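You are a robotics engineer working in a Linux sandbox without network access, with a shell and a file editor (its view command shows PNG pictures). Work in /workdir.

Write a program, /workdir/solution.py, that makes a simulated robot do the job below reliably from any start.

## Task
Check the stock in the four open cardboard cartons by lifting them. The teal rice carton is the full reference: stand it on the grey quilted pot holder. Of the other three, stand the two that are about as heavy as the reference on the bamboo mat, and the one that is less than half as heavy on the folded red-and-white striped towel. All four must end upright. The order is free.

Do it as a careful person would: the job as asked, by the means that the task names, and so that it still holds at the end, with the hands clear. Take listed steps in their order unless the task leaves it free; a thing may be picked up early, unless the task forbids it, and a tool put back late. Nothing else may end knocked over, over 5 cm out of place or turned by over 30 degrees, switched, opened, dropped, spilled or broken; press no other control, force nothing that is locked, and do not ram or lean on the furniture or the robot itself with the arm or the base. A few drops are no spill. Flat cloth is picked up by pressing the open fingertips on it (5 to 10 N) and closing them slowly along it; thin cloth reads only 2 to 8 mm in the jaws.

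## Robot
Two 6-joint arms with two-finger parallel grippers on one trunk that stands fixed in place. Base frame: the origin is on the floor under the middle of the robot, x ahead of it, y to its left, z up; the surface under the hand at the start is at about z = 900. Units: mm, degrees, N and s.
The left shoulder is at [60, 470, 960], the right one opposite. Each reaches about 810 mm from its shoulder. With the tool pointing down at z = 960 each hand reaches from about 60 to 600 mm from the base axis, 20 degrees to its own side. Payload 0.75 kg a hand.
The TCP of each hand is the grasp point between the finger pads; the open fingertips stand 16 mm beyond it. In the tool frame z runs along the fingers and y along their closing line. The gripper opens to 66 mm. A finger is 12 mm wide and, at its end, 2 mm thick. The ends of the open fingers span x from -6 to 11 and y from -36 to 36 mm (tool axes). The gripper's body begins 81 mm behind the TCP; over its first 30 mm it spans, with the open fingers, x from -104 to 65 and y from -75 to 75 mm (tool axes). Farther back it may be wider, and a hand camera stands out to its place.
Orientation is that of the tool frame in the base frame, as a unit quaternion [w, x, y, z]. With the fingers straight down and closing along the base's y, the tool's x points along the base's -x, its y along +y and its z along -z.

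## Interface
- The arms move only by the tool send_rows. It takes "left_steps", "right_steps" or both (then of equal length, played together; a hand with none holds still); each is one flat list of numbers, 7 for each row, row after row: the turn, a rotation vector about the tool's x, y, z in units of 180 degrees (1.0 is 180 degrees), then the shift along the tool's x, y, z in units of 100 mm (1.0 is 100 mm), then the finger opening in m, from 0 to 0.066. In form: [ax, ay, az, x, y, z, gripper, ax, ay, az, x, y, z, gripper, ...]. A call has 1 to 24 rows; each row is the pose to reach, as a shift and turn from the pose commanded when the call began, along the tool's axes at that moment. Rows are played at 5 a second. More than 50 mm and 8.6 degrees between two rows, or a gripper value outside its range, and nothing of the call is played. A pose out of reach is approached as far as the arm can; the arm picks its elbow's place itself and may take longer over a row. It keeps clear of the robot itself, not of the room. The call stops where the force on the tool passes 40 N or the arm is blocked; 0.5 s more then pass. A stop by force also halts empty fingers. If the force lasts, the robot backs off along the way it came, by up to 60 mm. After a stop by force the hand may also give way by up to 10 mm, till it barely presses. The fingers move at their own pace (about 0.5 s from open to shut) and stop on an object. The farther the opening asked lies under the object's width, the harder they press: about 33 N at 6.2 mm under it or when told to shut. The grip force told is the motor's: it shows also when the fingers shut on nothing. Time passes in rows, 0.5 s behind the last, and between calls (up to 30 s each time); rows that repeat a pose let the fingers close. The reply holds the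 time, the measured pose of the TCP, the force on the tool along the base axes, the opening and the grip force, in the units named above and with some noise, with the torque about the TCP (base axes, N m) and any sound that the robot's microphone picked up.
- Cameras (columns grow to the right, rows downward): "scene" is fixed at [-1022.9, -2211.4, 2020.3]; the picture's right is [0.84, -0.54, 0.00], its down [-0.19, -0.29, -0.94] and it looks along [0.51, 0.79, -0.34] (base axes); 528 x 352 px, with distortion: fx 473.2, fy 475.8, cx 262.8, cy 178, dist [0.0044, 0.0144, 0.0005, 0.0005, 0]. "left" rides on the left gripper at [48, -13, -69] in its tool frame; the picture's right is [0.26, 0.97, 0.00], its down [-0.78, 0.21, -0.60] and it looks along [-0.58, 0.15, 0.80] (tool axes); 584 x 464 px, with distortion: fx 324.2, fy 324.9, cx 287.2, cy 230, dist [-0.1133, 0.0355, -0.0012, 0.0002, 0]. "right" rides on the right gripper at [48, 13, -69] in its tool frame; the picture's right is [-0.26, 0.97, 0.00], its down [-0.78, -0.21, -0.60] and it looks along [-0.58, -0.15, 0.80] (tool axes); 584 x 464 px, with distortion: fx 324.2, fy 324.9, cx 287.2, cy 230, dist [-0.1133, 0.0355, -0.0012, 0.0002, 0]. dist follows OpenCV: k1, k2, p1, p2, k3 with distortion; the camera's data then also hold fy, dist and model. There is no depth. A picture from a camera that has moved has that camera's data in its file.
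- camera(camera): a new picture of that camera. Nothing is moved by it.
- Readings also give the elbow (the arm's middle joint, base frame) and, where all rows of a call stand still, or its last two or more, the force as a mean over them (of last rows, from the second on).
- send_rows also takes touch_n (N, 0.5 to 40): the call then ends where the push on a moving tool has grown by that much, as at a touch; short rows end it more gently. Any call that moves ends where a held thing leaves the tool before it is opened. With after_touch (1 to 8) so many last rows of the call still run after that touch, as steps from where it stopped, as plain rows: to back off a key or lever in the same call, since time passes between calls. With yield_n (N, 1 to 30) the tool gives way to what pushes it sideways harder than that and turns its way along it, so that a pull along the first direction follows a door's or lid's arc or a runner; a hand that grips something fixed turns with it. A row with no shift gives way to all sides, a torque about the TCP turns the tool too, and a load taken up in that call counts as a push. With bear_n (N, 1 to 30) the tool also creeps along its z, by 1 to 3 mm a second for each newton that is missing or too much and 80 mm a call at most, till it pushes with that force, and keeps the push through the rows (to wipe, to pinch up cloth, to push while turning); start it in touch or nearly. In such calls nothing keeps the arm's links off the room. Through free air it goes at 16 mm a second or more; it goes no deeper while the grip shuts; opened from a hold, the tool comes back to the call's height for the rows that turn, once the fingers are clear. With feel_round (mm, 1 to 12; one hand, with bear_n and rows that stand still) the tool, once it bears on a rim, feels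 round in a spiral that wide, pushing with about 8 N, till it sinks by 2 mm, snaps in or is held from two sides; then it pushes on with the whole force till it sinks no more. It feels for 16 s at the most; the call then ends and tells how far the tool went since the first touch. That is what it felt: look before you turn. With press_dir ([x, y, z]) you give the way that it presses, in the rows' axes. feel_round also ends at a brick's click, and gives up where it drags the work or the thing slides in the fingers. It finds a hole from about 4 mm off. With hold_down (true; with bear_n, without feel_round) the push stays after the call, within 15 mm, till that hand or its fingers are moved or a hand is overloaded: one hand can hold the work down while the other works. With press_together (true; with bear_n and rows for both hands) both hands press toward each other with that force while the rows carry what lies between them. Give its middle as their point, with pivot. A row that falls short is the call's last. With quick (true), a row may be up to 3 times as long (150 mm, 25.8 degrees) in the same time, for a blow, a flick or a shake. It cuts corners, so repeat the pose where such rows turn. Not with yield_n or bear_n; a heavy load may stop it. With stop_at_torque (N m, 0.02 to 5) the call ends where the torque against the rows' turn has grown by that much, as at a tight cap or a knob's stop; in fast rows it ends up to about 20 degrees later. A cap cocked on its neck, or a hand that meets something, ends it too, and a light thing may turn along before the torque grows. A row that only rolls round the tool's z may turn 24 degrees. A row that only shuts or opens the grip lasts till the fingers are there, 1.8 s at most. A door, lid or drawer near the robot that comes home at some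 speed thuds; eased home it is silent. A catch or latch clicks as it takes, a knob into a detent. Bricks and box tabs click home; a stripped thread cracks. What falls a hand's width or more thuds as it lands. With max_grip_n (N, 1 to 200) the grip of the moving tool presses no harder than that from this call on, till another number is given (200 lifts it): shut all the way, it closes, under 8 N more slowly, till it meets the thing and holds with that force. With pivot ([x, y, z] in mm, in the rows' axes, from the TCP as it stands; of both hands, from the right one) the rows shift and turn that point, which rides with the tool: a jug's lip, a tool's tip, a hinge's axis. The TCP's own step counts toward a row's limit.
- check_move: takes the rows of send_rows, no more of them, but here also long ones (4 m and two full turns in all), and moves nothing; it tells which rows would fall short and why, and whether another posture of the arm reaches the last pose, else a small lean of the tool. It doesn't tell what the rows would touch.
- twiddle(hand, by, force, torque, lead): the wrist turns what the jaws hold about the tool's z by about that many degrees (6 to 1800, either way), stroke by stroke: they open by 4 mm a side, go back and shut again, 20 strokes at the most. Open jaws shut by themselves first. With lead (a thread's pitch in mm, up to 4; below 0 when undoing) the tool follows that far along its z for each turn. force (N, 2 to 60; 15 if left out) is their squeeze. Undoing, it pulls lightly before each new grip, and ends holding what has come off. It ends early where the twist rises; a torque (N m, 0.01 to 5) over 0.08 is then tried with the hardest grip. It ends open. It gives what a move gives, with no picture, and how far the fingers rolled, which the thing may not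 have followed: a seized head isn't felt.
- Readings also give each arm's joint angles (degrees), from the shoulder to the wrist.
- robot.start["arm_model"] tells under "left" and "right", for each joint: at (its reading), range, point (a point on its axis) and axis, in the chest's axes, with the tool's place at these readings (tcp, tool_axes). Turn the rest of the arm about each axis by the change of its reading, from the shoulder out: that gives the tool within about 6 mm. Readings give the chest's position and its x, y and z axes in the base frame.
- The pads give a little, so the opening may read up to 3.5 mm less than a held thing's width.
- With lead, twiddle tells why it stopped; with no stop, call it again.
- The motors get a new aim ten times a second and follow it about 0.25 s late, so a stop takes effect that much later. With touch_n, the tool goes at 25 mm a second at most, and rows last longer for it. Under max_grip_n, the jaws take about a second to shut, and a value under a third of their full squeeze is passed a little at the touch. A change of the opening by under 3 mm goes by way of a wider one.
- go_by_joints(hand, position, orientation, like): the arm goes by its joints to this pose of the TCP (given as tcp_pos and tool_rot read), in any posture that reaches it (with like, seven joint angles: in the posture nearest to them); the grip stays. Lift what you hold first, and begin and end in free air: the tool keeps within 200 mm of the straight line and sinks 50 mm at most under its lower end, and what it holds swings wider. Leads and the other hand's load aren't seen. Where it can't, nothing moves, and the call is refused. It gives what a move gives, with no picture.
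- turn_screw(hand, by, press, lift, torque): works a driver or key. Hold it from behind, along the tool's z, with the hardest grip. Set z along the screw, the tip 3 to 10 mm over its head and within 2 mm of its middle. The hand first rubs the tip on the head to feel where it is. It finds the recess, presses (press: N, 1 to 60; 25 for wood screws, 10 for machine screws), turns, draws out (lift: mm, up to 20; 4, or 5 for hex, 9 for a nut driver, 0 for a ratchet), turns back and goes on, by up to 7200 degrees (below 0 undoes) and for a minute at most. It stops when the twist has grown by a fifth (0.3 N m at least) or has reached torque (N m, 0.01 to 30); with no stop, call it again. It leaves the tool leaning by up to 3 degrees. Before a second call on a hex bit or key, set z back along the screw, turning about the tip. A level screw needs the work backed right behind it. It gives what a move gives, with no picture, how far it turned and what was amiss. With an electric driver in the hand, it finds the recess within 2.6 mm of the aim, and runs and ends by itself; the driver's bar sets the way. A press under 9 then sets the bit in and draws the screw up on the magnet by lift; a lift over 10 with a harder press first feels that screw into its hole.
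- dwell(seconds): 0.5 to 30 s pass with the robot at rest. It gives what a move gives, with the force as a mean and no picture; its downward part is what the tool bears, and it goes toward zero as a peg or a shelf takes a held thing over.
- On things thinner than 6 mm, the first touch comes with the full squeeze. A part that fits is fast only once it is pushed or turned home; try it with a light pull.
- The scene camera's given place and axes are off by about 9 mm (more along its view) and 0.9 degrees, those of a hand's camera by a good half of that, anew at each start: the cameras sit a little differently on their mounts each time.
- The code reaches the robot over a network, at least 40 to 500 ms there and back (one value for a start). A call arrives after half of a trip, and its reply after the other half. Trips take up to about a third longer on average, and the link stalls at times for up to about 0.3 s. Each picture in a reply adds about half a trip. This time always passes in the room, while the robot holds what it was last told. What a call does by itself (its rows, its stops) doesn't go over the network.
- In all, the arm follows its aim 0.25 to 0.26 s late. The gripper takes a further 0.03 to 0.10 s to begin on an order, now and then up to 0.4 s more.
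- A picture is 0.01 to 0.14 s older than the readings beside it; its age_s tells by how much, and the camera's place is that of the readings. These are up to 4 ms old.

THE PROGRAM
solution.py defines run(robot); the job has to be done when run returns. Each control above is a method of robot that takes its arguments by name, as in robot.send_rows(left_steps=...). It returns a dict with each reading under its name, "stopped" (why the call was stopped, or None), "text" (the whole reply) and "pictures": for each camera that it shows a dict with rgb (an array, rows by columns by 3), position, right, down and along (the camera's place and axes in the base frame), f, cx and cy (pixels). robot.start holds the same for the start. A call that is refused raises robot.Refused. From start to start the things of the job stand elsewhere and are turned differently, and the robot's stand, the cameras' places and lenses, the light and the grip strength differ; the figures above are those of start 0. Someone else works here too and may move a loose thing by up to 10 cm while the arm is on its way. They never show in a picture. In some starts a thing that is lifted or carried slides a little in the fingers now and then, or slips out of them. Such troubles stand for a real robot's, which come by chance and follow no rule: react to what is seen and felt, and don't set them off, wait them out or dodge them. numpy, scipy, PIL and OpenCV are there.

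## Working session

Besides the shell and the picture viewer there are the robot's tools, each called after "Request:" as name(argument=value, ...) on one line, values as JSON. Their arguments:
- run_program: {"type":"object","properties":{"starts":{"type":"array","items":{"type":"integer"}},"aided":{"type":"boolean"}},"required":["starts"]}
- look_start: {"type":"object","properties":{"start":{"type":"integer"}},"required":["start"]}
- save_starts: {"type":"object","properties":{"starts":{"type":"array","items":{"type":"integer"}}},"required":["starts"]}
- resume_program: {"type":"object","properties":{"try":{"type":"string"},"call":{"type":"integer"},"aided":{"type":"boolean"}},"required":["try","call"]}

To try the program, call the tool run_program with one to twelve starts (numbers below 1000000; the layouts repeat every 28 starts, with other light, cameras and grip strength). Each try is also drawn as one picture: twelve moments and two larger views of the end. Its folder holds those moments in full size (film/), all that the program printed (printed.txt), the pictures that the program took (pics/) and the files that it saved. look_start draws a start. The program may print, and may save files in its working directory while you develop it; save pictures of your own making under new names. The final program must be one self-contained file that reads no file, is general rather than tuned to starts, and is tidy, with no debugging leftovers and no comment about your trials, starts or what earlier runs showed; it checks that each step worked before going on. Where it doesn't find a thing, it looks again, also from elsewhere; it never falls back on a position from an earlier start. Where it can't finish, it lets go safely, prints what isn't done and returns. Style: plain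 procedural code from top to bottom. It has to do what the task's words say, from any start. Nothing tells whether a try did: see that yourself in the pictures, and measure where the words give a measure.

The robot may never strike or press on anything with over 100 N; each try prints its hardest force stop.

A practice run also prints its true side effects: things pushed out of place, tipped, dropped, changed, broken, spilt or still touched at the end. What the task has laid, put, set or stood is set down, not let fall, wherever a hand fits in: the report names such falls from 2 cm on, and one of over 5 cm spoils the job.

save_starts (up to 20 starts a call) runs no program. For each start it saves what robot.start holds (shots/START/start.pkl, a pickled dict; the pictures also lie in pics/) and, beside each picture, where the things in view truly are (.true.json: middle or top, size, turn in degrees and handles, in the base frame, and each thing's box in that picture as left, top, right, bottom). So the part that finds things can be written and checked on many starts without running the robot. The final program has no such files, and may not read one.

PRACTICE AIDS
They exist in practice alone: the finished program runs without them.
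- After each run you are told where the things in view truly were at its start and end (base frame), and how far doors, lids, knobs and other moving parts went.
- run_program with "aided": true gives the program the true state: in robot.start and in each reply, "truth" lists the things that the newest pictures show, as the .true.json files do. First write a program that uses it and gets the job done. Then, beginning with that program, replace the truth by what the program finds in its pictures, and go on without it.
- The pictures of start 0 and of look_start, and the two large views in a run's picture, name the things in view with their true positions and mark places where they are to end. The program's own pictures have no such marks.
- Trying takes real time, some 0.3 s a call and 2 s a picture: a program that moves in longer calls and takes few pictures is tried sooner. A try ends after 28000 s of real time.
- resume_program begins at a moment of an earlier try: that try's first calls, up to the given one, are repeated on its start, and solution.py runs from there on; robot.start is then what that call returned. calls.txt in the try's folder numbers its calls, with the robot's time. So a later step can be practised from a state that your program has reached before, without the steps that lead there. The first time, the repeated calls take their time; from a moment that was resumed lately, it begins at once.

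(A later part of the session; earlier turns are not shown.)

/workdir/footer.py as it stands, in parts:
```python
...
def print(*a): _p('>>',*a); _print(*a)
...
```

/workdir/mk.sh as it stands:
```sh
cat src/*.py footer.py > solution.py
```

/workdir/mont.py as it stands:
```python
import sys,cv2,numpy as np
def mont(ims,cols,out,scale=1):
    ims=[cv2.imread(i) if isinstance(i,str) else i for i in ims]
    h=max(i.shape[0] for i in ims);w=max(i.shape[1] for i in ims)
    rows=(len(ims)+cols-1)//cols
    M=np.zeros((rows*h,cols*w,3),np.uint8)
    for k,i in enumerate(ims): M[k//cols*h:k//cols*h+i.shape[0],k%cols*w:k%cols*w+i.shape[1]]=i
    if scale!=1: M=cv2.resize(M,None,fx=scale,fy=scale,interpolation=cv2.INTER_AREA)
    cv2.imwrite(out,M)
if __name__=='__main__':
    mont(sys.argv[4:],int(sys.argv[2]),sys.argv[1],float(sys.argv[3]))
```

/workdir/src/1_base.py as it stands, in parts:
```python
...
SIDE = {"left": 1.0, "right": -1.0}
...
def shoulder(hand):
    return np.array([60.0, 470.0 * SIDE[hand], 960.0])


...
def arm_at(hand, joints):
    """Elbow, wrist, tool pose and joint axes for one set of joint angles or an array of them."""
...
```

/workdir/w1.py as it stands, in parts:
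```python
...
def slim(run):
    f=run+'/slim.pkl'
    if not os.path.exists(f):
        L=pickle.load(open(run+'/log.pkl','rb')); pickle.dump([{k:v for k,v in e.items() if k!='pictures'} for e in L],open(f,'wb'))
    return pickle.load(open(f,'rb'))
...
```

```bash
cd /workdir && cat src/2_calib.py && cat src/3_find.py
```

```text
# ---------------------------------------------------------------- pictures and calibration

def error_basis(hand, joints, point):
    """Shift and turn of a point on the hand for one unit of each unknown of that arm.

    The unknowns are the joints' offsets, their give under the arm's weight, a twist of the
    fingers and, in the last six columns, the camera's seat on its mount.
    """
    arm = arm_at(hand, joints)
    pivots = [shoulder(hand)] * 2 + [arm.elbow] + [arm.wrist] * 3
    hand_middle = (arm.wrist + arm.tcp) / 2

    def about(axis, pivot):
        return np.r_[np.radians(1) * np.cross(axis, point - pivot), axis]

    hinges = np.array([about(axis, pivot) for axis, pivot in zip(arm.hinges, pivots)])
    levers = np.array([np.cross(UP, hand_middle - pivot) @ axis
                       for axis, pivot in zip(arm.hinges, pivots)])
    offsets = hinges.T * [0.7, 0.6, 0.6, 2, 1.5, 2.5]
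    give = (hinges.T * levers)[:, 1:5] / [800, 500, 100, 100]
    twist = np.array([about(axis, arm.tcp) for axis in arm.axes.T]).T * 0.5
    mount = np.kron(np.diag([3.0, 0.35]), arm.axes)
    return np.hstack([offsets, give, twist, mount])


def pixel_rays(view, pixels):
    flat = cv2.undistortPoints(np.reshape(pixels, (-1, 1, 2)).astype(float), view.lens, view.dist)
    return np.c_[flat[:, 0], np.ones(len(flat))]


def project(view, points):
    """Column, row and depth of base-frame points in a view."""
    local = ((points - view.eye) @ view.axes).astype(np.float32)
    depth = local[..., 2]
    x, y = (np.clip(local[..., k] / np.maximum(depth, 1), -2, 2) for k in (0, 1))
    k1, k2, p1, p2 = (float(k) for k in view.dist[:4])
    r2 = x * x + y * y
    gain = 1 + r2 * (k1 + r2 * k2) + 2 * (p1 * y + p2 * x)
    (fx, _, cx), (_, fy, cy) = view.lens[:2].tolist()
    return fx * (x * gain + p2 * r2) + cx, fy * (y * gain + p1 * r2) + cy, depth


def on_counter(eye, directions):
    return eye + directions * (COUNTER - eye[..., 2:]) / np.minimum(directions[..., 2:], -1e-3)


def ramp(values, zero, one):
    return np.clip((values - zero) / (one - zero), 0, 1)


def colour_maps(view):
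    """Soft colour classes of a view's pixels, with the bare counter as the white reference."""
    rgb = cv2.GaussianBlur(view.rgb.astype(np.float32), (0, 0), 0.8) + 1
    spots = on_counter(view.eye, view.rays @ view.axes.T)
    near = (abs(spots[..., 0] - 500) < 250) & (abs(spots[..., 1]) < 600)
    sample = rgb[::2, ::2]
    pale = (sample.min(-1) > 0.75 * sample.max(-1)) & (sample.min(-1) > 80)
    chosen = next((mask for mask in (pale & near, pale) if mask.sum() > 300), None)
    white = np.full(3, 180.0) if chosen is None else np.percentile(sample[chosen], 60, axis=0)
    balanced = (rgb / white).astype(np.float32)
    hue, saturation, value = cv2.split(cv2.cvtColor(balanced, cv2.COLOR_RGB2HSV))
    vivid = ramp(saturation, 0.15, 0.3) * ramp(saturation * value, 0.04, 0.09)

    def band(low, high):
        return vivid * ramp(abs(wrap(hue - (low + high) / 2)) - (high - low) / 2, 6, -2)

    maps = {"rice": band(165, 200), "pasta": band(75, 150), "tablets": band(210, 245),
            "towel": band(-25, 10), "mat": band(27, 60) * ramp(value, 0.45, 0.65),
            "tea": (1 - vivid) * ramp(value, 0.35, 0.55),
            "pot holder": ramp(saturation, 0.3, 0.2) * ramp(value, 0.15, 0.3) * ramp(value, 0.9, 0.7)}
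    printed = maps["rice"] + maps["pasta"] + maps["tablets"] + maps["towel"]
    maps["hollow"] = (1 - printed) * ramp(value, 0.75, 0.45)
    maps["bare"] = (1 - vivid) * ramp(value, 0.6, 0.85)
    maps["light"] = np.log(value + 0.1) + printed
    maps["value"] = value
    return maps


def make_view(picture, hand=None, joints=None):
    """A picture with its camera, its colour classes and, for a hand's camera, the counter's speckles."""
    view = SimpleNamespace(rgb=np.ascontiguousarray(picture["rgb"], np.uint8), hand=hand, links=[])
    view.lens = np.array([[picture["f"], 0, picture["cx"]],
                          [0, picture.get("fy", picture["f"]), picture["cy"]], [0, 0, 1]])
    view.dist = np.array(picture.get("dist", np.zeros(5)), float)
    view.eye = view.read_eye = np.array(picture["position"], float)
    view.axes = view.read_axes = np.array([picture["right"], picture["down"], picture["along"]]).T
    rows, columns = np.mgrid[:view.rgb.shape[0]:2, :view.rgb.shape[1]:2]
    view.rays = pixel_rays(view, np.stack([columns, rows], -1)).reshape(rows.shape + (3,))
    view.maps = colour_maps(view)
    if hand:
        view.basis = error_basis(hand, joints, view.eye)
        view.own_error = np.zeros(6)
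        find_speckles(view)
    return view


def find_speckles(view):
    bare = cv2.medianBlur((view.maps["tea"] > 0.9).astype(np.uint8), 7)
    grey = cv2.cvtColor(view.rgb, cv2.COLOR_RGB2GRAY)
    keys, marks = cv2.SIFT_create(2500, contrastThreshold=0.008).detectAndCompute(
        grey, cv2.erode(bare, np.ones((9, 9), np.uint8)))
    view.speckles, view.marks = np.zeros((0, 3)), None
    if keys:
        rays = pixel_rays(view, [key.pt for key in keys])
        steep = (rays @ view.axes.T)[:, 2] < -0.35 * np.linalg.norm(rays, axis=1)
        view.speckles, view.marks = rays[steep], marks[steep]


def link_views(view, other):
    """Note in view.links the rays of the speckles that both views show."""
    if min(len(view.speckles), len(other.speckles)) < 20:
        return
    here, there = (on_counter(v.eye, v.speckles @ v.axes.T)[:, :2].astype(np.float32)
                   for v in (view, other))
    close = np.hypot(here[:, :1] - there[:, 0], here[:, 1:] - there[:, 1]) < 130
    nearest = cv2.BFMatcher().knnMatch(view.marks, other.marks, 2, mask=close.astype(np.uint8))
    pairs = np.array([(m[0].queryIdx, m[0].trainIdx) for m in nearest
                      if len(m) == 2 and m[0].distance < 0.75 * m[1].distance])
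    if len(pairs) < 15:
        return
    _, agree = cv2.findHomography(here[pairs[:, 0]], there[pairs[:, 1]], cv2.RANSAC, 2.0)
    if agree is not None and agree.sum() >= 15:
        pairs = pairs[agree[:, 0] > 0]
        pairs = pairs[::1 + len(pairs) // 60]
        view.links.append((other, view.speckles[pairs[:, 0]], other.speckles[pairs[:, 1]]))


def correct_view(view, arm_error):
    change = view.basis @ arm_error + view.own_error * VIEW_SLACK
    view.eye = view.read_eye + change[:3]
    view.axes = from_rotvec(change[3:]) @ view.read_axes


def calibrate(views, arm_errors):
    """Adjust the arms' unknowns and the views till the shared speckles meet on the counter."""
    order = {id(view): k for k, view in enumerate(views)}
    links = [(view, other, a, b) for view in views for other, a, b in view.links if id(other) in order]
    links += [(other, view, b, a) for view, other, a, b in links]
    unknowns = np.concatenate([arm_errors["left"], arm_errors["right"]] + [v.own_error for v in views])
    effect = np.zeros((len(views), 6, len(unknowns)))
    for k, view in enumerate(views):
        shared, own = ARM_UNKNOWNS * (view.hand == "right"), 2 * ARM_UNKNOWNS + 6 * k
        effect[k, :, shared:shared + ARM_UNKNOWNS] = view.basis
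        effect[k, :, own:own + 6] = np.diag(VIEW_SLACK)
    nudges = np.vstack([np.zeros(12), np.eye(12) * 0.01]).reshape(13, 2, 6)
    shifts = nudges[:, :, None, :3]
    turns = from_rotvec(nudges[..., 3:].reshape(-1, 3)).reshape(13, 2, 3, 3)
    for tolerance in (30, 10, 4, 2, 1, 0.7, 0.7, 0.7):
        normal, gradient = np.eye(len(unknowns)), unknowns.copy()
        for view, other, rays, other_rays in links:
            directions = rays @ (turns[:, 0] @ view.axes).transpose(0, 2, 1)
            spots = on_counter(view.eye + shifts[:, 0], directions)
            local = (spots - other.eye - shifts[:, 1]) @ (turns[:, 1] @ other.axes)
            miss = (local[..., :2] / local[..., 2:] - other_rays[:, :2]) * other.lens[0, 0]
            weight = np.repeat(1 / (1 + (miss[0] ** 2).sum(-1) / tolerance ** 2), 2)
            slope = (miss[1:] - miss[0]).reshape(12, -1) / 0.01
            both = np.vstack([effect[order[id(view)]], effect[order[id(other)]]])
            normal += both.T @ ((slope * weight) @ slope.T) @ both
            gradient += both.T @ (slope @ (weight * miss[0].ravel()))
        unknowns = unknowns - np.linalg.solve(normal, gradient)
        arm_errors["left"], arm_errors["right"] = unknowns[:2 * ARM_UNKNOWNS].reshape(2, -1)
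        for view, own in zip(views, unknowns[2 * ARM_UNKNOWNS:].reshape(-1, 6)):
            view.own_error = own
            correct_view(view, arm_errors[view.hand])


# ---------------------------------------------------------------- finding the things

def finger_mask(views):
    """The pixels that are dark in every view of one hand: its own fingers."""
    dark = np.max([view.maps["value"] for view in views], axis=0) < 0.55
    dark = cv2.morphologyEx(dark.astype(np.uint8), cv2.MORPH_OPEN, np.ones((5, 5), np.uint8))
    _, labels = cv2.connectedComponents(dark)
    from_below = np.isin(labels, labels[-3]) & (dark > 0)
    return cv2.dilate(from_below.astype(np.uint8), np.ones((7, 7), np.uint8)) > 0


def sight_depth(view, cartons):
    """How far each second pixel sees before it meets the fingers or one of these cartons."""
    depth = np.where(view.hidden[::2, ::2], 0.0, np.inf)
    for name, place in cartons.items():
        length, width, height = SIZE[name]
        eye = seen_from(view.eye, place)
        rays = view.rays @ (view.axes.T @ turn(2, place[2])) + 1e-9
        low = (np.array([-length / 2, -width / 2, 0]) - eye) / rays
        high = (np.array([length / 2, width / 2, height + 3]) - eye) / rays
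        enter, leave = np.minimum(low, high).max(-1), np.maximum(low, high).min(-1)
        depth = np.where((enter < leave) & (leave > 0), np.minimum(depth, enter), depth)
    return depth


def outline(length, width, counts=(7, 4), span=0.8):
    """Points along the sides of a level rectangle, and their outward normals."""
    points, normals = [], []
    for side in (-1, 1):
        points += [(t * length / 2, side * width / 2, 0) for t in np.linspace(-span, span, counts[0])]
        points += [(side * length / 2, t * width / 2, 0) for t in np.linspace(-span, span, counts[1])]
        normals += [(0, side, 0)] * counts[0] + [(side, 0, 0)] * counts[1]
    return np.array(points, float), np.array(normals, float)


def ground_under(places, things):
    """Thickness of the pad under the middle of each place, 0 on the bare counter."""
    ground = np.zeros(np.shape(places)[:-1])
    for pad in PADS:
        if pad in things:
            within = (abs(seen_from(places, things[pad]))[..., :2] < np.divide(SIZE[pad][:2], 2)).all(-1)
            ground = np.maximum(ground, within * SIZE[pad][2])
    return ground


def sample(view, depth, layer, points):
    """A map's values where the points show in the view, and whether they are in sight."""
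    columns, rows, distance = project(view, points)
    height, width = view.rgb.shape[:2]
    visible = (columns > 1) & (columns < width - 2) & (rows > 1) & (rows < height - 2) & (distance > 20)
    columns, rows = columns * visible, rows * visible
    visible &= distance < depth[rows.astype(int) // 2, columns.astype(int) // 2] + 8
    return cv2.remap(view.maps[layer], columns, rows, cv2.INTER_LINEAR), visible


def pooled(samples, unseen):
    """Each point's mean over the views that show it, and whether any does."""
    count = sum(visible.astype(float) for _, visible in samples)
    total = sum(values * visible for values, visible in samples)
    return (total + 0.05 * unseen) / (count + 0.05), count > 0


def likeness(name, places, sights, things, blur):
    """For each place: how well edges, filling and colour match the thing, and the share in sight."""
    length, width, height = SIZE[name]
    carton = name in CARTONS
    top = MOUTH[name] if carton else (length, width)
    edge, normals = outline(*top) if carton else outline(*top, counts=(10, 10), span=0.75)
    rise = (ground_under(places, things) * carton)[:, None, None] * UP + height * UP
    inner, outer = (placed(edge + side * blur * normals, places) + rise for side in (-1, 1))
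    filling = placed(grid(np.linspace(-0.36, 0.36, 4), (-0.3, 0.05, 0.3), [0]) * [*top, 0], places) + rise
    layer, sign = (name, 1) if name in ("mat", "towel") else ("light", -1)
    steps = []
    for view, depth in sights:
        (inside, seen_in), (outside, seen_out) = (sample(view, depth, layer, p) for p in (inner, outer))
        steps.append((np.clip(sign * (inside - outside) / 0.5, -1, 1), seen_in & seen_out))
    edges, seen = pooled(steps, 0.25)
    filled, _ = pooled([sample(v, d, "hollow" if carton else name, filling) for v, d in sights], 0.5)
    if carton:
        flaps, normals = outline((length + top[0]) / 2, (width + top[1]) / 2, (5, 3), 0.7)
        flaps = placed(flaps, places) + rise - 15 * UP
        normals = normals @ turn(2, -places[:, 2]) + 0.2 * UP
        total, count = 0.4, 1.0
        for view, depth in sights:
            values, visible = sample(view, depth, name, flaps)
            towards = view.eye - flaps
            weight = visible * ramp((normals * towards).sum(-1) / np.linalg.norm(towards, axis=-1), 0.1, 0.5)
            total, count = total + (values * weight).sum(-1), count + weight.sum(-1)
        colour = total / count
    else:
        border = placed(edge + 14 * normals, places)
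        colour = pooled([sample(v, d, "bare", border) for v, d in sights], 0.5)[0].mean(-1)
    return np.stack([edges.mean(-1), filled.mean(-1), colour, seen.mean(-1)], -1)


def best_place(name, views, things, reach=None):
    """Where the views fit the thing best, anywhere or within reach of its last place, and its likeness."""
    others = {other: things[other] for other in CARTONS if other in things and other != name}
    sights = [(view, sight_depth(view, others)) for view in views]
    carton = name in CARTONS
    step = SIZE[name][0] / 18
    area = np.add.outer(things[name][:2], (-reach, reach)) if reach else WORK_AREA
    spots = grid(*(np.arange(low, high, step) for low, high in area), [0])
    middle = grid((-11, 0, 11), (-11, 0, 11), [SIZE[name][2]])
    middles = placed(middle, spots) + (ground_under(spots, things) * carton)[:, None, None] * UP
    likely = pooled([sample(v, d, "hollow" if carton else name, middles) for v, d in sights],
                    0.5 if reach else 0.0)[0].mean(-1)
    spots = spots[np.argsort(-likely)[:min(2500, max(20, (likely > 0.3).sum()))]]
    yaws = np.arange(0, 180, 10)
    scores = np.array([likeness(name, spots + yaw * UP, sights, things, step * 0.8) @ LIKENESS_WEIGHTS for yaw in yaws])
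    places, scores = spots + yaws[scores.argmax(0), None] * UP, scores.max(0)
    results = []
    for _ in range(4):
        place = places[scores.argmax()]
        scores[np.linalg.norm(places[:, :2] - place[:2], axis=1) < 2.5 * step] = -np.inf
        for scale, blur in ((0.5, 0.6), (0.25, 0.4), (0.12, 0.3), (0.06, 0.3)):
            tries = place + grid(*[range(-2, 3)] * 3) * [step, step, 10] * scale
            parts = likeness(name, tries, sights, things, blur * step)
            fit = parts @ LIKENESS_WEIGHTS
            place = np.average(tries, axis=0, weights=np.exp((fit - fit.max()) / 0.02))
        results.append((place, parts[fit.argmax()]))
    return max(results, key=lambda result: result[1] @ LIKENESS_WEIGHTS)



def find(name, views, things, reach=None):
    """The thing's place if the views show it clearly, else None."""
    place, parts = best_place(name, views, things, reach)
    edges, filled, colour, seen = parts
    if name in things:
        place[2] = things[name][2] + wrap(place[2] - things[name][2], 180)
    clear = parts @ LIKENESS_WEIGHTS > 0.9 + 0.3 * seen and seen > 0.4
    return place if clear and (name in PADS or (edges > 0.25 + 0.15 * seen and colour > 0.3)) else None
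```

```bash
cd /workdir && cat rep.py && cat t5.py && cat w1.py && cat replay.py && cat d1.py && ls; ls tries 2>/dev/null | tail -20
```

```text
from dev import *
import re
num=lambda s:np.array([float(x) for x in re.findall(r'-?\d+\.?\d*',s)])
for run in sorted(glob.glob('runs/'+sys.argv[1]+'*'),key=lambda r:(r[:8],int(r.split('start')[1]))):
    L=[l for l in open(run+'/dev.txt').read().split('\n') if '[850.' not in l]; log=pickle.load(open(run+'/log.pkl','rb'))
    T={}; tl={}
    for e in log:
        if e.get('truth'):
            T.update(truth(e['truth'])); tl.update({NAMES[x['name'][:4]]:x['tilt'] for x in e['truth'] if x['name'][:4] in NAMES and 'tilt' in x and 'rack' not in x['name']})
    G=dict(rice='pot holder',pasta='mat',tablets='mat',tea='towel')
    print('==',run[5:],' '.join(f"{n[:3]} m{margin_on(G[n],n,T[n],T):.0f} t{tl[n]:.0f}" for n in G if n in T and G[n] in T),L[-2],'cross',[int(l.split()[-1]) for l in L if 'cross' in l])
    blocks='\n'.join(L).split('PLAN ')
    for l in blocks[0].split('\n'):
        if '!!' in l: print(l[:150])
    for b in blocks[1:]:
        ls=b.split('\n'); w=ls[0].split(); tag=''; M={}; F=[]; ex=[]; wt=''
        for l in ls[1:]:
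            if l.startswith('--'): tag=l.split()[1]
            elif l.startswith('   mv'):
                d=dict(miss=num(l.split('miss')[1].split(']')[0]),pos=num(l.split('pos')[1].split(']')[0]),T=num(l.split(' T ')[1]) if ' T ' in l else [],F=num(l.split(' F ')[1].split(']')[0]),g=num(l.split(' g ')[1])[0]); M.setdefault(tag,[]).append(d)
            elif l.startswith('   find') and tag=='close_in': F.append(num(l.split('[')[1])); ex+=[] if num(l.split('[')[-1])[0]>50 else ['   weak '+l.strip()]
            elif 'weighs' in l: wt=l.split()[-2]
            elif ('!!' in l and not ('moved '+w[0] in l and ('let_go' in l or 'grasp' in l) and np.abs(num(l.split('[')[1].split(']')[0])-num(l.split('[')[2].split(']')[0]))[:3].max()<9)) or l.startswith('>>') or 'Error' in l: ex.append(l[:170])
        o=f"  {w[0][:3]} {w[1][0]} t{float(w[3]):.0f} d{w[5]}{'S'*(float(w[7])>5)} c{w[-1]} W{wt}"
        if len(F)>1: o+=f" looks{len(F)} hov{np.round(offset_from(F[0],F[1]-[0,0,180*round((F[1][2]-F[0][2])/180)])).astype(int)}"
        if 'lift' in M and len(M['lift'][-1]['T']):
            a,c=M['grasp'][-1],M['lift'][-1]; R=turn(2,a['T'][3]); d=((c['T'][:3]-a['T'][:3])-(c['pos']-a['pos']))@R
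            o+=f" ng{len(M['grasp'])} dz{a['miss'][2]:.0f} gerr{np.round(d).astype(int)}"
        if 'carry' in M and len(M['carry'][0]['T']):
            h=[m['T'][2] for m in M['carry']]; o+=f" h{min(h):.0f}-{max(h):.0f} tilt{max(m['T'][4] for m in M['carry']):.0f}"
        if 'set_down' in M: m=M['set_down'][-1]; o+=f" sd{len(M['set_down'])}"+(f" z{m['T'][2]:.0f} t{m['T'][4]:.0f}" if len(m['T']) else '')
        if M: o+=f" F{max(np.linalg.norm(m['F']) for v in M.values() for m in v):.0f}"
        print(o); [print(x) for x in ex[:6]]
from dev import *
import json
def layout(s):
    T={}
    for f in glob.glob(f'shots/{s}/**/*.true.json',recursive=True):
        t=json.load(open(f)); T.update(truth(t['things'] if isinstance(t,dict) else t))
    return T
def sim(T,light='tea'):
    W={}; o=[]; t=time.time()
    for k in range(9):
        if not unfinished(T,W): break
        p=next_move(T,W,dict.fromkeys(CARTONS,0))
        if p is None: o.append('NONE '+str(unfinished(T,W))); break
        g=p.grip; e=p.route[-1]; n=p.name; pad=pad_for(n,W); W[n]=1.7 if n==light else 6
        if pad!=pad_for(n,W): o.append(n+' back'); continue
        o.append(f"{n[:3]} {g.hand[0]} t{g.tilt:.0f} d{g.depth}{'S'*(g.width>5)} m{margin_on(pad,n,e,T):.0f} j{joint_margin(joints_for(g.hand,*grip_pose(g,p.route,35))).min():.0f} c{p.cost:.1f}")
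        T[n]=e
    return '|'.join(o)+f' {time.time()-t:.0f}s'
if __name__=='__main__':
  for s in range(28):
    T=layout(s)
    if len(T)==7: print(s,sim(T,*sys.argv[1:]),flush=True)
from dev import *
def jac(h,q):
    a=arm_at(h,q); piv=[shoulder(h)]*2+[a.elbow]+[a.wrist]*3; sg=[-SIDE[h],1,1,-SIDE[h],1,-SIDE[h]]
    return np.array([s*np.r_[np.cross(x,a.tcp-p)/1000,x] for s,x,p in zip(sg,a.hinges,piv)])
def slim(run):
    f=run+'/slim.pkl'
    if not os.path.exists(f):
        L=pickle.load(open(run+'/log.pkl','rb')); pickle.dump([{k:v for k,v in e.items() if k!='pictures'} for e in L],open(f,'wb'))
    return pickle.load(open(f,'rb'))
if __name__=='__main__':
  L=slim(sys.argv[1]); h=sys.argv[2]
  for i,e in enumerate(L):
    if any(t in e['tag'] for t in sys.argv[3].split(',')) and h+'_joint angles' in e and i<int(sys.argv[4]):
        q=np.delete(e[h+'_joint angles'],2); F=np.array(e.get(h+'_mean force') or e[h+'_contact_force'])
        print(i,e['tag'][:5],q,'F',F,'tau',np.round(jac(h,q)@np.r_[F,e[h+'_wrist_torque']]*100).astype(int),'z',e[h+'_tcp_pos'][2])
import pickle,sys,os,numpy as np
class Halt(BaseException): pass
def replay(run,n,hook=None,src=None):
    L=pickle.load(open(run+'/log.pkl','rb')); G={}
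    exec((src or open(run+'/solution.py').read()).split('# ================= DEV FOOTER')[0],G)
    class R:
        Refused=type('Refused',(Exception,),{}); start=L[0]; k=0
        def __getattr__(s,name):
            def f(**kw):
                R.k+=1; fr=sys._getframe(1); G['_cell']=fr.f_locals['cell']
                if hook: hook(R.k,fr,G)
                if R.k>=n: os._exit(0) if not hook.__dict__.get('soft') else None
                return L[R.k]
            return f
    G['run'](R())
from replay import *
import cv2
from mont import mont
np.set_printoptions(suppress=True,precision=1,linewidth=170)
def hook(k,fr,G):
    if 322<=k<=327:
        l=fr.f_locals; print(k,'now',l['now'],'goal',l['stations'][-1],'lead',l['lead'],'aim',l['aims'][-1],flush=True)
    if k in (189,327): print(G['_cell'].arm_errors['left'],flush=True)
L=pickle.load(open('runs/014_start26/log.pkl','rb'))
mont([e['pictures']['left']['rgb'][...,::-1] for e in L if e['call']=='camera' and 'close_in rice' in e['tag']][:8],4,'v/m1.png',0.6); del L
replay('runs/014_start26',328,hook)
ba.py
ba2.py
ba3.py
cache
d1.py
dev.py
e1.py
e2.py
e3.py
e4.py
e5.py
e6.py
e7.py
footer.py
lib0.py
lin.pkl
mk.sh
mkcache.py
mont.py
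ov.py
pics
rep.py
replay.py
runs
shots
solution.py
src
start0
summ.py
t1.py
t2.py
t3.py
t4.py
t5.py
t6.py
v
viz.py
w1.py
w2.py
w3.py
```

```bash
cd /workdir && sh mk.sh && grep -n -A22 "lift pasta" runs/014_start26/dev.txt | cut -c1-190 | head -40; grep -n "PLAN\|>>" runs/014_start26/dev.txt | cut -c1-200
```

```text
94:-- lift pasta call 149 t 306.5
95-   mv 150 miss [ 2.2 -1.6  8.8] y-2.3 pos [ 390.3 -139.4 1104.9] el 74 F [-12 -14 -15] g 2.7 33.7 T [ 385. -120.   10. -159.    1.]
96-   mv 151 miss [-0.8 -0.3  7.1] y-0.0 pos [ 393.3 -140.7 1106.5] el 74 F [ -2  -1 -11] g 2.7 33.0 T [ 388. -120.   12. -160.    1.]
97-   mv 152 miss [-1.9 -0.3  1.2] y0.4 pos [ 394.4 -140.7 1112.5] el 74 F [ 5  6 -8] g 2.7 32.9 T [ 391. -119.   19. -159.    1.]
98-   load 5.82 backlash [15 97 39 10 26 15]
99->> The pasta carton weighs 4.2 N.
100--- carry pasta call 156 t 319.9
101-   mv 157 miss [-1.3 -0.9  2.2] y-0.4 pos [ 425.  -201.5 1104.5] el 81 F [14 14  3] g 2.7 33.0 T [ 421. -181.   11. -159.    1.]
102-   mv 158 miss [ 2.  -0.4 -0. ] y-1.0 pos [ 452.9 -263.5 1106.7] el 84 F [13  9 -1] g 2.7 32.9 T [ 450. -244.   12. -159.    1.]
103-   mv 159 miss [ 1.5  1.7 -3.3] y1.0 pos [ 492.4 -342.3 1110. ] el 82 F [-16  -4 -16] g 2.7 32.9 T [ 490. -323.   15. -160.    1.]
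104-   mv 160 miss [-0.3  0.2  1. ] y0.3 pos [ 545.6 -368.8 1105.7] el 70 F [-20  -5 -14] g 2.7 32.9 T [ 543. -350.    5. -167.    0.]
105-   mv 161 miss [ 0.9 -0.6 -2.2] y-0.7 pos [ 616.1 -361.3 1108.9] el 41 F [-27  -8 -15] g 2.7 32.8 T [ 618. -343.    5.  180.    0.]
106--- set_down pasta call 161 t 331.0
107-   mv 162 miss [ -0.1  -1.2 -11.1] y-1.2 pos [ 617.  -360.8 1108. ] el 43 F [20  4 18] g 2.7 33.1 T [ 619. -344.    5.  180.    0.]
108-   mv 163 miss [ -0.5  -0.7 -10.9] y-0.7 pos [ 617.5 -361.3 1106.9] el 44 F [14  5 29] g 2.7 33.2 T [ 619. -344.    5.  180.    0.]
109--- let_go pasta call 163 t 334.5
110-   mv 165 miss [-0.6 -0.9  9. ] y-0.9 pos [ 604.1 -361.1 1125.7] el 37 F [-1 -1 -8] g 31.7 0.0 T [ 619. -344.    5.  180.    0.]
111-   mv 166 miss [ 0.2 -1.2 -0.2] y-1.2 pos [ 603.2 -360.8 1134.8] el 36 F [18  5  6] g 31.7 0.1 T [ 619. -344.    5.  180.    0.]
112--- survey call 169 t 346.4
113-   find pasta 8 7 120 [ 624.4 -335.1    1.2] err [5.4 8.9 1.2] [64 70 82 54]
114-   find tablets 8 7 120 [ 645.7 -202.3   -1.6] err [2.7 8.7 0.4] [ 92  96  92 100]
115-   find rice 8 7 120 [457.1 -27.4  -0.5] err [6.1 6.6 1.5] [ 86  97  95 100]
116-   find tea 8 7 120 [ 414.6 -521.6  125. ] err [9.6 9.4 1. ] [69 69 90 63]
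10:PLAN tea right tilt 5.0 depth 36 w 4.0 [ 384.5 -341.3   -4.3] [ 384.5 -341.3   -4.3] [ 405.1 -527.   -55.2] cost 0.4
24:>> The tea carton weighs 1.5 N.
46:PLAN tablets right tilt -35.0 depth 30 w 4.0 [ 407.6 -219.6  174.1] [ 477.6 -269.6  177. ] [ 644.6 -203.9  179.9] cost 2.8
60:>> The tablets carton weighs 5.5 N.
84:PLAN pasta right tilt 25.0 depth 33 w 4.0 [ 386.8 -119.9   20.9] [ 503.9 -347.9   20.9] [ 621.  -335.9    0.2] cost 2.4
99:>> The pasta carton weighs 4.2 N.
121:PLAN rice left tilt 60.0 depth 36 w 48 [457.1 -27.4  -0.5] [510.7 103.5   3.9] [564.2 234.4   8.4] cost -0.6
125:>> The rice carton needs another go: it isn't where it was.
135:PLAN rice left tilt 60.0 depth 36 w 48 [458.1 -27.   -0.8] [458.1 -27.   -0.8] [565.7 234.6   8.1] cost 0.4
139:>> The rice carton needs another go: it isn't where it was.
149:PLAN rice left tilt 60.0 depth 36 w 48 [458.2 -26.7  -0.5] [511.8 104.3   3.9] [565.4 235.4   8.3] cost 1.4
153:>> The rice carton needs another go: it isn't where it was.
163:PLAN rice left tilt 60.0 depth 36 w 48 [457.1 -27.5  -0.8] [457.1 -27.5  -0.8] [564.8 234.1   8.1] cost 2.4
167:>> The rice carton needs another go: it isn't where it was.
177:PLAN rice left tilt 60.0 depth 36 w 48 [456.7 -26.3  -0.6] [510.3 104.5   3.7] [563.9 235.4   8.1] cost 3.4
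203:>> The rice carton needs another go: the left hand doesn't get to its pose.
213:PLAN rice left tilt 60.0 depth 36 w 48 [456.2 -25.8  -1. ] [456.2 -25.8  -1. ] [564.6 232.7   8.2] cost 4.4
238:>> The rice carton needs another go: the left hand doesn't get to its pose.
248:PLAN rice left tilt 55.0 depth 36 w 48 [453.6 -24.6  -0.8] [508.7 105.    3.7] [563.9 234.7   8.2] cost 5.3
252:>> The rice carton needs another go: it isn't where it was.
262:PLAN rice left tilt 55.0 depth 36 w 48 [453.5 -25.9  -1. ] [508.9 103.6   3.4] [564.2 233.1   7.9] cost 6.4
266:>> The rice carton needs another go: it isn't where it was.
276:PLAN rice left tilt 60.0 depth 36 w 48 [454.6 -25.2  -0.8] [510.2 104.5   3.7] [565.7 234.2   8.1] cost 7.4
291:>> The rice carton weighs 1.8 N.
```

```bash
cd /workdir && sed -n 177,204p runs/014_start26/dev.txt | cut -c1-170; sed -n 284,300p runs/014_start26/dev.txt | cut -c1-170; python3 w1.py runs/014_start26 left "lift rice" 2000 | cut -c1-170 | head -24
```

```text
PLAN rice left tilt 60.0 depth 36 w 48 [456.7 -26.3  -0.6] [510.3 104.5   3.7] [563.9 235.4   8.1] cost 3.4
-- close_in rice call 309 t 623.4
   load 3.85 backlash [15 79 43 10 50 22]
   find rice 1 0 40 [476.1 -29.   -1.7] err [25.1  5.   0.3] [ 76  92  85 100]
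   mv 317 miss [ 0.3  0.4 -4.2] y0.4 pos [ 411.3  -27.5 1108.8] el 45 F [-1 -1  6] g 66.0 0.0 T [451. -34.   0.  -2.   0.]
   find rice 1 0 40 [478.3 -32.4  -2.2] err [27.3  1.6 -0.2] [ 56  88  85 100]
-- grasp rice call 318 t 645.8
   mv 320 miss [-0.7 -1.6 -1. ] y-1.6 pos [ 421.7  -27.8 1094.7] el 47 F [ 1 -5  7] g 66.0 0.1 T [451. -34.   0.  -2.   0.]
   mv 321 miss [0.  0.  1.8] y0.0 pos [ 448.7  -30.4 1059.8] el 48 F [ 1 -5  7] g 66.0 0.1 T [451. -34.   0.  -2.   0.]
   mv 322 miss [-1.5  0.8  1.6] y0.7 pos [ 465.8  -31.7 1042.1] el 46 F [-11  22  -3] g 66.0 0.1 T [451. -34.   0.  -2.   0.]
-- lift rice call 323 t 655.3
   mv 324 miss [-0.3 -1.8 13.1] y-1.8 pos [ 464.6  -29.1 1072.5] el 36 F [-14  34 -15] g 47.1 32.7 T [449. -28.  30.  -1.   1.]
   mv 325 miss [-1.2  3.3 12. ] y3.3 pos [ 465.5  -34.2 1073.6] el 36 F [  7 -12  -4] g 47.1 33.1 T [450. -34.  32.  -2.   1.]
   mv 326 miss [-0.4  1.2 12.5] y1.1 pos [ 464.7  -32.1 1073.2] el 36 F [ 16 -33  -2] g 47.1 33.0 T [449. -31.  31.  -2.   1.]
   mv 327 miss [ 0.7  4.2 13.4] y4.3 pos [ 463.6  -35.1 1072.2] el 36 F [  8 -20   2] g 47.1 33.1 T [449. -35.  30.  -2.   1.]
   mv 328 miss [-2.9 -0.2 14. ] y-0.3 pos [ 467.2  -30.7 1071.7] el 36 F [  4 -11  -7] g 47.1 33.2 T [452. -30.  30.  -2.   1.]
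-- set_down rice call 328 t 663.5
   !! STOP 329 set_down rice stopped in row 6 (left hand): the force on the tool passed its limit at 40 N (the readings are from after the stop); the commanded pose is no
   mv 329 miss [-1.4  2.5 12.5] y2.4 pos [ 465.7  -33.4 1047.2] el 42 F [-4  8 -7] g 47.1 33.0 T [450. -32.   5.  -2.   1.]
   mv 330 miss [ 1.2 -0.1  0.4] y-0.1 pos [ 463.1  -30.8 1041.8] el 48 F [ 12 -29   6] g 47.1 32.9 T [449. -30.   0.  -2.   0.]
   mv 331 miss [ 0.5  0.1 -5.3] y0.1 pos [ 463.8  -31.  1042. ] el 48 F [-10  15  -2] g 47.1 32.9 T [449. -30.   1.  -2.   1.]
   mv 332 miss [-0.5 -1.5 -4.9] y-1.5 pos [ 464.8  -29.4 1042. ] el 48 F [-10  20  -2] g 47.1 32.9 T [450. -30.   1.  -1.   1.]
   mv 333 miss [ 0.6  0.3 -5.5] y0.4 pos [ 463.7  -31.2 1042.4] el 48 F [-8 12  4] g 47.1 32.7 T [450. -30.   0.  -2.   1.]
-- let_go rice call 333 t 671.8
   mv 335 miss [-2.1 -1.2 12.3] y-1.3 pos [ 413.6  -27.8 1092.4] el 46 F [ 0  2 -9] g 66.0 0.0 T [449. -31.   0.  -2.   0.]
   mv 336 miss [0.4 1.4 2.8] y1.4 pos [ 411.1  -30.5 1101.9] el 45 F [ 1  0 -7] g 66.0 0.1 T [449. -31.   0.  -2.   0.]
>> The rice carton needs another go: the left hand doesn't get to its pose.
-- survey call 339 t 686.5
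   mv 480 miss [-1.3  1.5  0.4] y1.5 pos [ 419.2  -28.4 1093.3] el 46 F [-6 20 -5] g 66.0 0.1 T [448. -32.   0.  -2.   0.]
   mv 481 miss [-1.6 -0.7 -5. ] y-0.7 pos [ 447.1  -26.8 1066.7] el 47 F [-3  1  4] g 66.0 0.0 T [448. -32.   0.  -2.   0.]
   mv 482 miss [ 0.3 -0.2  1.1] y-0.2 pos [ 460.8  -27.7 1042.5] el 48 F [ 0 -2  4] g 66.0 0.1 T [448. -32.   0.  -2.   0.]
-- lift rice call 483 t 968.1
   mv 484 miss [-0.   1.  15.4] y1.0 pos [ 461.1  -28.8 1070.2] el 40 F [-14  32 -14] g 47.1 32.9 T [448. -29.  28.  -2.   1.]
   mv 485 miss [-0.8 -0.7  0.7] y-0.7 pos [ 461.9  -27.2 1085. ] el 37 F [ -9  22 -13] g 47.1 32.8 T [449. -28.  43.  -1.   2.]
   load 6.74 backlash [15 55 62 20 50 30]
>> The rice carton weighs 1.8 N.
-- carry rice call 489 t 980.5
   !! STOP 490 carry rice stopped in row 5 (left hand): the force on the tool passed its limit at 40 N (the readings are from after the stop); the commanded pose is now t
   mv 490 miss [19.2 61.1 22.1] y60.8 pos [ 463.6  -28.2 1056.6] el 40 F [-11  28 -13] g 47.1 32.6 T [450. -27.  14.  -2.   1.]
   !! STOP 491 carry rice stopped in row 6 (left hand): the force on the tool passed its limit at 40 N (the readings are from after the stop); the commanded pose is now t
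   mv 491 miss [ 38.8 120.1  35.1] y117.5 pos [ 468.8  -17.7 1043.6] el 45 F [-12  29 -10] g 47.1 32.7 T [455. -16.   2.  -1.   2.]
   !! moved other tablets [ 643.  -211.     4.5  178.     0. ] -> [850.  400.  -24.5 -90.    0. ] in carry rice call 492
   mv 492 miss [-0.2  4.3 23.4] y4.3 pos [ 529.4  158.8 1055.3] el 83 F [ 16 -20  -4] g 47.1 32.7 T [517. 157.  15.   5.   1.]
   !! moved other tablets [850.  400.  -24.5 -90.    0. ] -> [ 643.  -211.     4.5  178.     0. ] in carry rice call 493
   !! moved other tablets [ 643.  -211.     4.5  178.     0. ] -> [850.  400.  -24.5 -90.    0. ] in carry rice call 493
324 lift  [ 66.   44.9  36.1 -56.4  74.4  66.5] F [-13.9  34.  -15. ] tau [-631  461  706  108  734   -3] z 1080.4
325 lift  [ 66.   44.9  36.2 -56.4  72.8  66.7] F [  6.7 -12.   -3.7] tau [ 134  402   75   87 -214    3] z 1081.7
326 lift  [ 66.1  44.8  36.5 -56.8  73.4  66.4] F [ 15.6 -33.1  -2. ] tau [ 552  554 -122  129 -680    8] z 1081.4
327 lift  [ 66.2  44.9  36.4 -56.4  72.9  67.4] F [  8.  -20.4   2.1] tau [ 373  154 -166   45 -379    6] z 1080.2
328 lift  [ 65.8  44.9  36.5 -56.6  73.3  66.3] F [  4.4 -11.   -6.9] tau [ 231  567  190  157 -190    4] z 1080.5
375 lift  [ 66.8  42.9  38.9 -56.8  74.2  68.1] F [-13.3  31.7 -14.7] tau [-540  447  698  132  684   -3] z 1085.3
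376 lift  [ 66.8  42.8  39.9 -57.1  72.7  68.9] F [ 12.2 -26.9   2.4] tau [ 402  241 -230   31 -512    1] z 1082.3
377 lift  [ 66.9  42.8  39.5 -57.9  73.4  68.6] F [  9.6 -21.   -6.8] tau [ 359  692  109  174 -413   11] z 1087.0
378 lift  [ 67.   42.7  39.5 -57.3  72.9  68.4] F [ 1.6 -1.9 -1.2] tau [  2  97  25  -8 -48  -8] z 1086.3
379 lift  [ 66.9  42.8  39.5 -57.1  73.6  68.7] F [ -5.3  12.2 -11.7] tau [-177  533  483  171  275    4] z 1085.1
484 lift  [ 66.4  43.1  39.7 -56.8  73.   68.6] F [-13.9  32.5 -14.1] tau [-555  425  705  126  698   -4] z 1079.1
485 lift  [ 66.4  43.3  36.9 -56.9  74.4  67.6] F [ -9.2  21.5 -12.9] tau [-355  456  550  156  473    8] z 1094.8
486 lift  [ 66.4  44.5  37.3 -57.3  73.3  69.4] F [-0.2 -1.1  0.7] tau [21 -7 -6 12 18  2] z 1081.4
487 lift  [ 66.4  44.5  37.1 -57.2  74.1  67.7] F [ -2.2   7.2 -10.9] tau [-147  564  418  128  173   -5] z 1080.4
488 lift  [ 66.5  44.5  37.7 -57.4  73.4  69.7] F [  9.2 -20.4   1.6] tau [ 311  190 -153   37 -381    0] z 1078.6
489 lift  [ 66.4  44.4  38.  -57.3  73.5  68.4] F [  9.2 -21.4  -6.1] tau [ 408  629   71  124 -439   -2] z 1077.1
```

```bash
cd /workdir && python3 - <<'E'
from w1 import *
L=slim('runs/014_start26')
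for i in (324,325,327,485):
    print(i,[l for l in L[i]['text'].split('\n') if not any(l.startswith(k) for k in ('left_','right_','chest','truth'))])
import collections,re
C=collections.Counter()
for r in glob.glob('runs/014*'):
    for e in slim(r):
        for l in e['text'].split('\n'):
            if not any(l.startswith(k) for k in ('left_','right_','chest','truth','clock')): C[re.sub(r'[\d.]+','#',l)[:260]]+=1
for k,v in C.most_common(20): print(v,k)
E
python3 d1.py 2>&1 | cut -c1-250 | tail -9
```

```text
324 ['clock: 657.2', "left joints allow a turn about the tool's z of: [240.0, -100.0]", 'head pan, tilt: [-19.5, 32.9]']
325 ['clock: 658.7', "left joints allow a turn about the tool's z of: [240.0, -100.0]", 'head pan, tilt: [-19.5, 32.9]']
327 ['clock: 662.0', "left joints allow a turn about the tool's z of: [240.0, -100.0]", 'head pan, tilt: [-19.5, 32.9]']
485 ['clock: 971.6', "left joints allow a turn about the tool's z of: [240.0, -100.0]", 'head pan, tilt: [-19.5, 32.9]', 'stops so far: 2, the hardest at 40 N']
1049 right joints allow a turn about the tool's z of: [#, -#]
819 stops so far: #, the hardest at # N
656 left joints allow a turn about the tool's z of: [#, -#]
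492 taken
405 head pan, tilt: [-#, #]
4 stopped in row # (right hand): the force on the tool passed its limit at # N (the readings are from after the stop); the commanded pose is now the measured one
4 stopped in row # (left hand): the force on the tool passed its limit at # N (the readings are from after the stop); the commanded pose is now the measured one
2 right hand out of reach, approached as far as the arm can: row # (row #: the arm can't take that pose from this posture; short by # mm and # degrees)
The rice carton needs another go: it isn't where it was.
The rice carton needs another go: it isn't where it was.
322 now [ 67.6  40.3  47.8 -59.9  69.8  74.6] goal [ 66.   42.5  46.7 -59.6  68.   74.7] lead [-0.2  0.1 -0.8 -0.2  0.  -0.3] aim [ 65.9  42.6  45.2 -59.7  68.   74.4]
323 now [ 66.   42.9  46.4 -59.8  67.9  74.5] goal [ 66.   42.9  46.4 -59.8  67.9  74.5] lead [-0.1 -0.3 -1.2  0.1  0.1 -0.1] aim [ 65.9  42.6  45.2 -59.7  68.   74.4]
324 now [ 66.   43.   45.9 -59.3  67.9  73.9] goal [ 66.1  43.9  36.2 -56.8  73.2  66.6] lead [-0.1 -0.4 -0.7 -0.4  0.1  0.5] aim [ 66.   43.5  35.6 -57.2  74.   66.8]
325 now [ 66.   44.9  36.1 -56.4  74.4  66.5] goal [ 66.1  43.9  36.2 -56.8  73.2  66.6] lead [ 0.  -1.4 -0.5 -0.8 -0.4  0.3] aim [ 66.2  41.6  36.2 -57.7  72.2  67.1]
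326 now [ 66.   44.9  36.2 -56.4  72.8  66.7] goal [ 66.1  43.9  36.2 -56.8  73.2  66.6] lead [ 0.2 -3.3 -0.  -1.3 -0.6  0.4] aim [ 66.2  40.2  36.4 -58.2  73.1  66.9]
327 now [ 66.1  44.8  36.5 -56.8  73.4  66.4] goal [ 66.1  43.9  36.2 -56.8  73.2  66.6] lead [ 0.1 -4.6 -0.1 -1.4 -0.3  0.5] aim [ 66.1  39.3  35.6 -58.2  72.4  67.3]
[ 1.6 -0.   0.5 -1.5 -0.7 -0.3 -0.2  0.4 -0.3  0.1 -0.   0.2 -0.1 -0.5 -0.6  0.6  0.1  0.1  0. ]
```

```bash
cd /workdir && python3 - <<'E'
from w1 import *
W=dict(rice=5.5,pasta=5.1,tablets=6.2,tea=1.5)
o=[]
for r in sorted(glob.glob('runs/01[345]*')):
    try: L=slim(r)
    except Exception as e: print(r,e); continue
    for i in range(1,len(L)):
        e=L[i]; t=e.get('tag','').split()
        if len(t)==2 and t[0] in('lift','carry') and t[1]!='tea':
            for h in SIDE:
                if e.get(h+'_finger_force',0)>20 and h+'_joint angles' in L[i-1]:
                    q=np.delete(e[h+'_joint angles'],2); p=np.delete(L[i-1][h+'_joint angles'],2)
                    a=arm_at(h,p); rr=np.linalg.norm((a.tcp-shoulder(h))[:2]); rw=np.linalg.norm((a.wrist-shoulder(h))[:2])
                    if q[1]-p[1]<-0.4: o.append((round(rr*W[t[1]]/1000,2),round(rr),round(rw),p[1],p[2],round(q[1]-p[1],1),r[5:],i,e['tag']))
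for x in sorted(o)[::-1][:14]: print(*x)
print()
for x in sorted(o,key=lambda x:-x[2])[:8]: print(*x)
E
python3 t5.py
```

```text
runs/015_start26 [Errno 2] No such file or directory: 'runs/015_start26/log.pkl'
runs/015_start3 [Errno 2] No such file or directory: 'runs/015_start3/log.pkl'
runs/015_start6 [Errno 2] No such file or directory: 'runs/015_start6/log.pkl'
3.51 639 550 44.0 40.4 -1.6 014_start26 491 carry rice
3.49 635 546 42.4 45.3 -23.7 014_start26 492 carry rice
3.15 508 419 11.6 77.2 -0.7 014_start6 175 lift tablets
3.1 564 446 18.7 83.2 -6.4 014_start26 493 carry rice
3.06 600 499 29.5 62.5 -0.6 014_start6 229 lift pasta
2.92 532 493 29.8 47.5 -0.5 014_start3 43 lift rice
2.89 525 487 28.8 46.8 -8.7 014_start3 46 carry rice
2.85 460 406 9.1 80.9 -2.0 013_start0 182 lift tablets
2.84 557 487 26.4 63.1 -1.1 014_start7 218 lift pasta
2.84 458 404 8.6 82.0 -0.6 013_start0 180 lift tablets
2.81 552 482 25.3 62.3 -1.1 014_start7 219 carry pasta
2.79 507 473 24.9 52.6 -0.6 014_start7 46 lift rice
2.76 542 479 29.2 40.1 -1.2 014_start3 561 carry pasta
2.76 540 478 28.5 41.8 -1.8 014_start3 657 carry pasta

3.51 639 550 44.0 40.4 -1.6 014_start26 491 carry rice
3.49 635 546 42.4 45.3 -23.7 014_start26 492 carry rice
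3.06 600 499 29.5 62.5 -0.6 014_start6 229 lift pasta
2.92 532 493 29.8 47.5 -0.5 014_start3 43 lift rice
2.89 525 487 28.8 46.8 -8.7 014_start3 46 carry rice
2.84 557 487 26.4 63.1 -1.1 014_start7 218 lift pasta
2.81 552 482 25.3 62.3 -1.1 014_start7 219 carry pasta
2.76 542 479 29.2 40.1 -1.2 014_start3 561 carry pasta
0 ric l t5 d36 m35 j28 c-2.5|tea r t5 d36 m8 j45 c0.4|tab r t30 d36 m40 j28 c1.6|pas l t30 d27 m29 j19 c2.3 7s
1 ric l t10 d36 m35 j28 c-2.3|tab r t30 d36 m52 j25 c1.4|tea r t5 d36 m8 j26 c0.4|pas l t30 d27 m20 j15 c3.0 4s
2 ric l t5 d36 m35 j25 c-2.4|tab r t35 d30 m40 j22 c1.8|tea r t5 d36 m8 j42 c0.4|pas l t50 d36S m48 j21 c3.6 3s
3 ric l t20 d36 m35 j29 c-1.7|tea r t10 d36 m8 j29 c0.6|tab r t35 d30 m40 j22 c3.2|pas r t60 d36S m39 j19 c4.0 4s
4 ric l t5 d36 m35 j27 c-2.5|pas l t25 d33 m35 j22 c1.8|tea r t5 d36 m9 j47 c0.5|tab r t35 d30 m40 j21 c1.4 4s
5 ric l t5 d36 m35 j26 c-2.3|tab r t30 d36 m42 j10 c1.8|tea r t5 d36 m8 j27 c0.7|pas l t30 d27 m35 j14 c2.0 5s
6 ric l t15 d36 m35 j31 c-2.4|tea r t5 d36 m8 j42 c0.4|tab r t35 d30 m27 j20 c2.3|pas r t65 d36S m49 j16 c4.1 4s
7 ric l t10 d36 m35 j28 c-2.4|tea r t5 d36 m8 j33 c0.4|tab r t30 d36 m40 j26 c3.4|pas r t55 d36S m48 j23 c3.8 7s
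8 ric l t5 d36 m35 j28 c-2.4|tea r t5 d36 m8 j41 c0.4|tab r t-40 d24 m27 j14 c3.4|pas l t30 d27 m29 j21 c2.0 6s
10 ric l t5 d36 m35 j30 c-2.5|tea r t5 d36 m8 j25 c0.5|pas l t55 d36S m48 j20 c4.1|tab l t35 d30 m40 j20 c2.4 9s
11 ric l t10 d36 m36 j25 c-2.3|tab r t35 d30 m40 j24 c3.7|tea r t5 d36 m8 j30 c0.3|pas r t55 d36S m49 j18 c3.9 5s
12 ric l t5 d36 m35 j28 c-2.6|tea r t5 d36 m8 j38 c0.5|tab r t35 d30 m27 j22 c2.0|pas l t-35 d21 m29 j16 c3.5 4s
13 ric l t5 d36 m35 j28 c-2.5|tea r t5 d36 m8 j46 c0.8|tab r t35 d30 m27 j20 c1.9|pas l t35 d21 m29 j15 c3.4 7s
14 ric l t5 d36 m35 j28 c-2.5|pas l t25 d33 m29 j24 c1.4|tea r t20 d36 m8 j22 c1.3|tab r t35 d30 m40 j14 c1.7 4s
15 ric l t10 d36 m35 j28 c-2.4|tea r t5 d36 m8 j44 c0.4|tab r t30 d36 m40 j21 c3.2|pas r t60 d36S m48 j20 c3.8 13s
16 ric l t5 d36 m35 j29 c-2.6|tab r t30 d36 m40 j25 c1.1|tea r t5 d36 m8 j28 c0.5|pas l t30 d27 m35 j15 c2.1 6s
17 ric l t5 d36 m35 j28 c-2.4|tab r t30 d36 m46 j20 c2.0|tea r t5 d36 m8 j40 c0.4|pas l t30 d27 m29 j14 c2.8 6s
18 ric l t5 d36 m35 j32 c-2.4|tab l t35 d30 m34 j16 c1.9|tea r t5 d36 m8 j25 c0.6|pas l t25 d33 m35 j25 c2.6 5s
19 ric l t10 d36 m35 j17 c-1.4|tab r t35 d30 m40 j23 c1.7|tea r t5 d36 m8 j35 c0.4|pas l t50 d36S m48 j20 c3.6 4s
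20 ric l t5 d36 m35 j26 c-2.5|tab r t35 d30 m41 j22 c1.7|tea r t5 d36 m8 j40 c0.5|pas r t20 d36 m35 j24 c3.6 8s
21 ric l t20 d36 m35 j32 c-2.1|tea r t5 d36 m8 j31 c0.6|tab r t40 d24 m33 j17 c2.9|pas r t25 d33 m35 j19 c2.6 6s
22 ric l t5 d36 m35 j29 c-2.5|pas l t20 d36 m35 j21 c1.6|tab l t35 d30 m41 j16 c1.8|tea r t5 d36 m8 j37 c0.5 4s
23 ric l t5 d36 m35 j28 c-2.5|tea r t30 d33 m8 j26 c1.4|pas l t25 d33 m20 j22 c4.1|tab l t40 d24 m27 j10 c4.2 12s
24 ric l t5 d36 m35 j28 c-2.6|tea r t5 d36 m8 j44 c0.5|tab r t40 d24 m27 j15 c3.1|pas l t45 d36S m49 j18 c3.6 6s
25 ric l t5 d36 m35 j27 c-2.6|tab r t25 d36 m42 j25 c2.0|tea r t5 d36 m8 j41 c0.4|pas l t30 d27 m20 j12 c3.2 8s
26 tea r t5 d36 m8 j37 c0.4|tab r t35 d30 m40 j12 c2.2|pas r t25 d33 m29 j22 c2.3|ric l t60 d36S m35 j22 c-0.6 14s
27 ric l t5 d36 m35 j24 c-2.5|tea r t5 d36 m8 j45 c0.5|tab r t25 d36 m40 j24 c2.0|pas l t-30 d27 m20 j11 c3.4 8s
```

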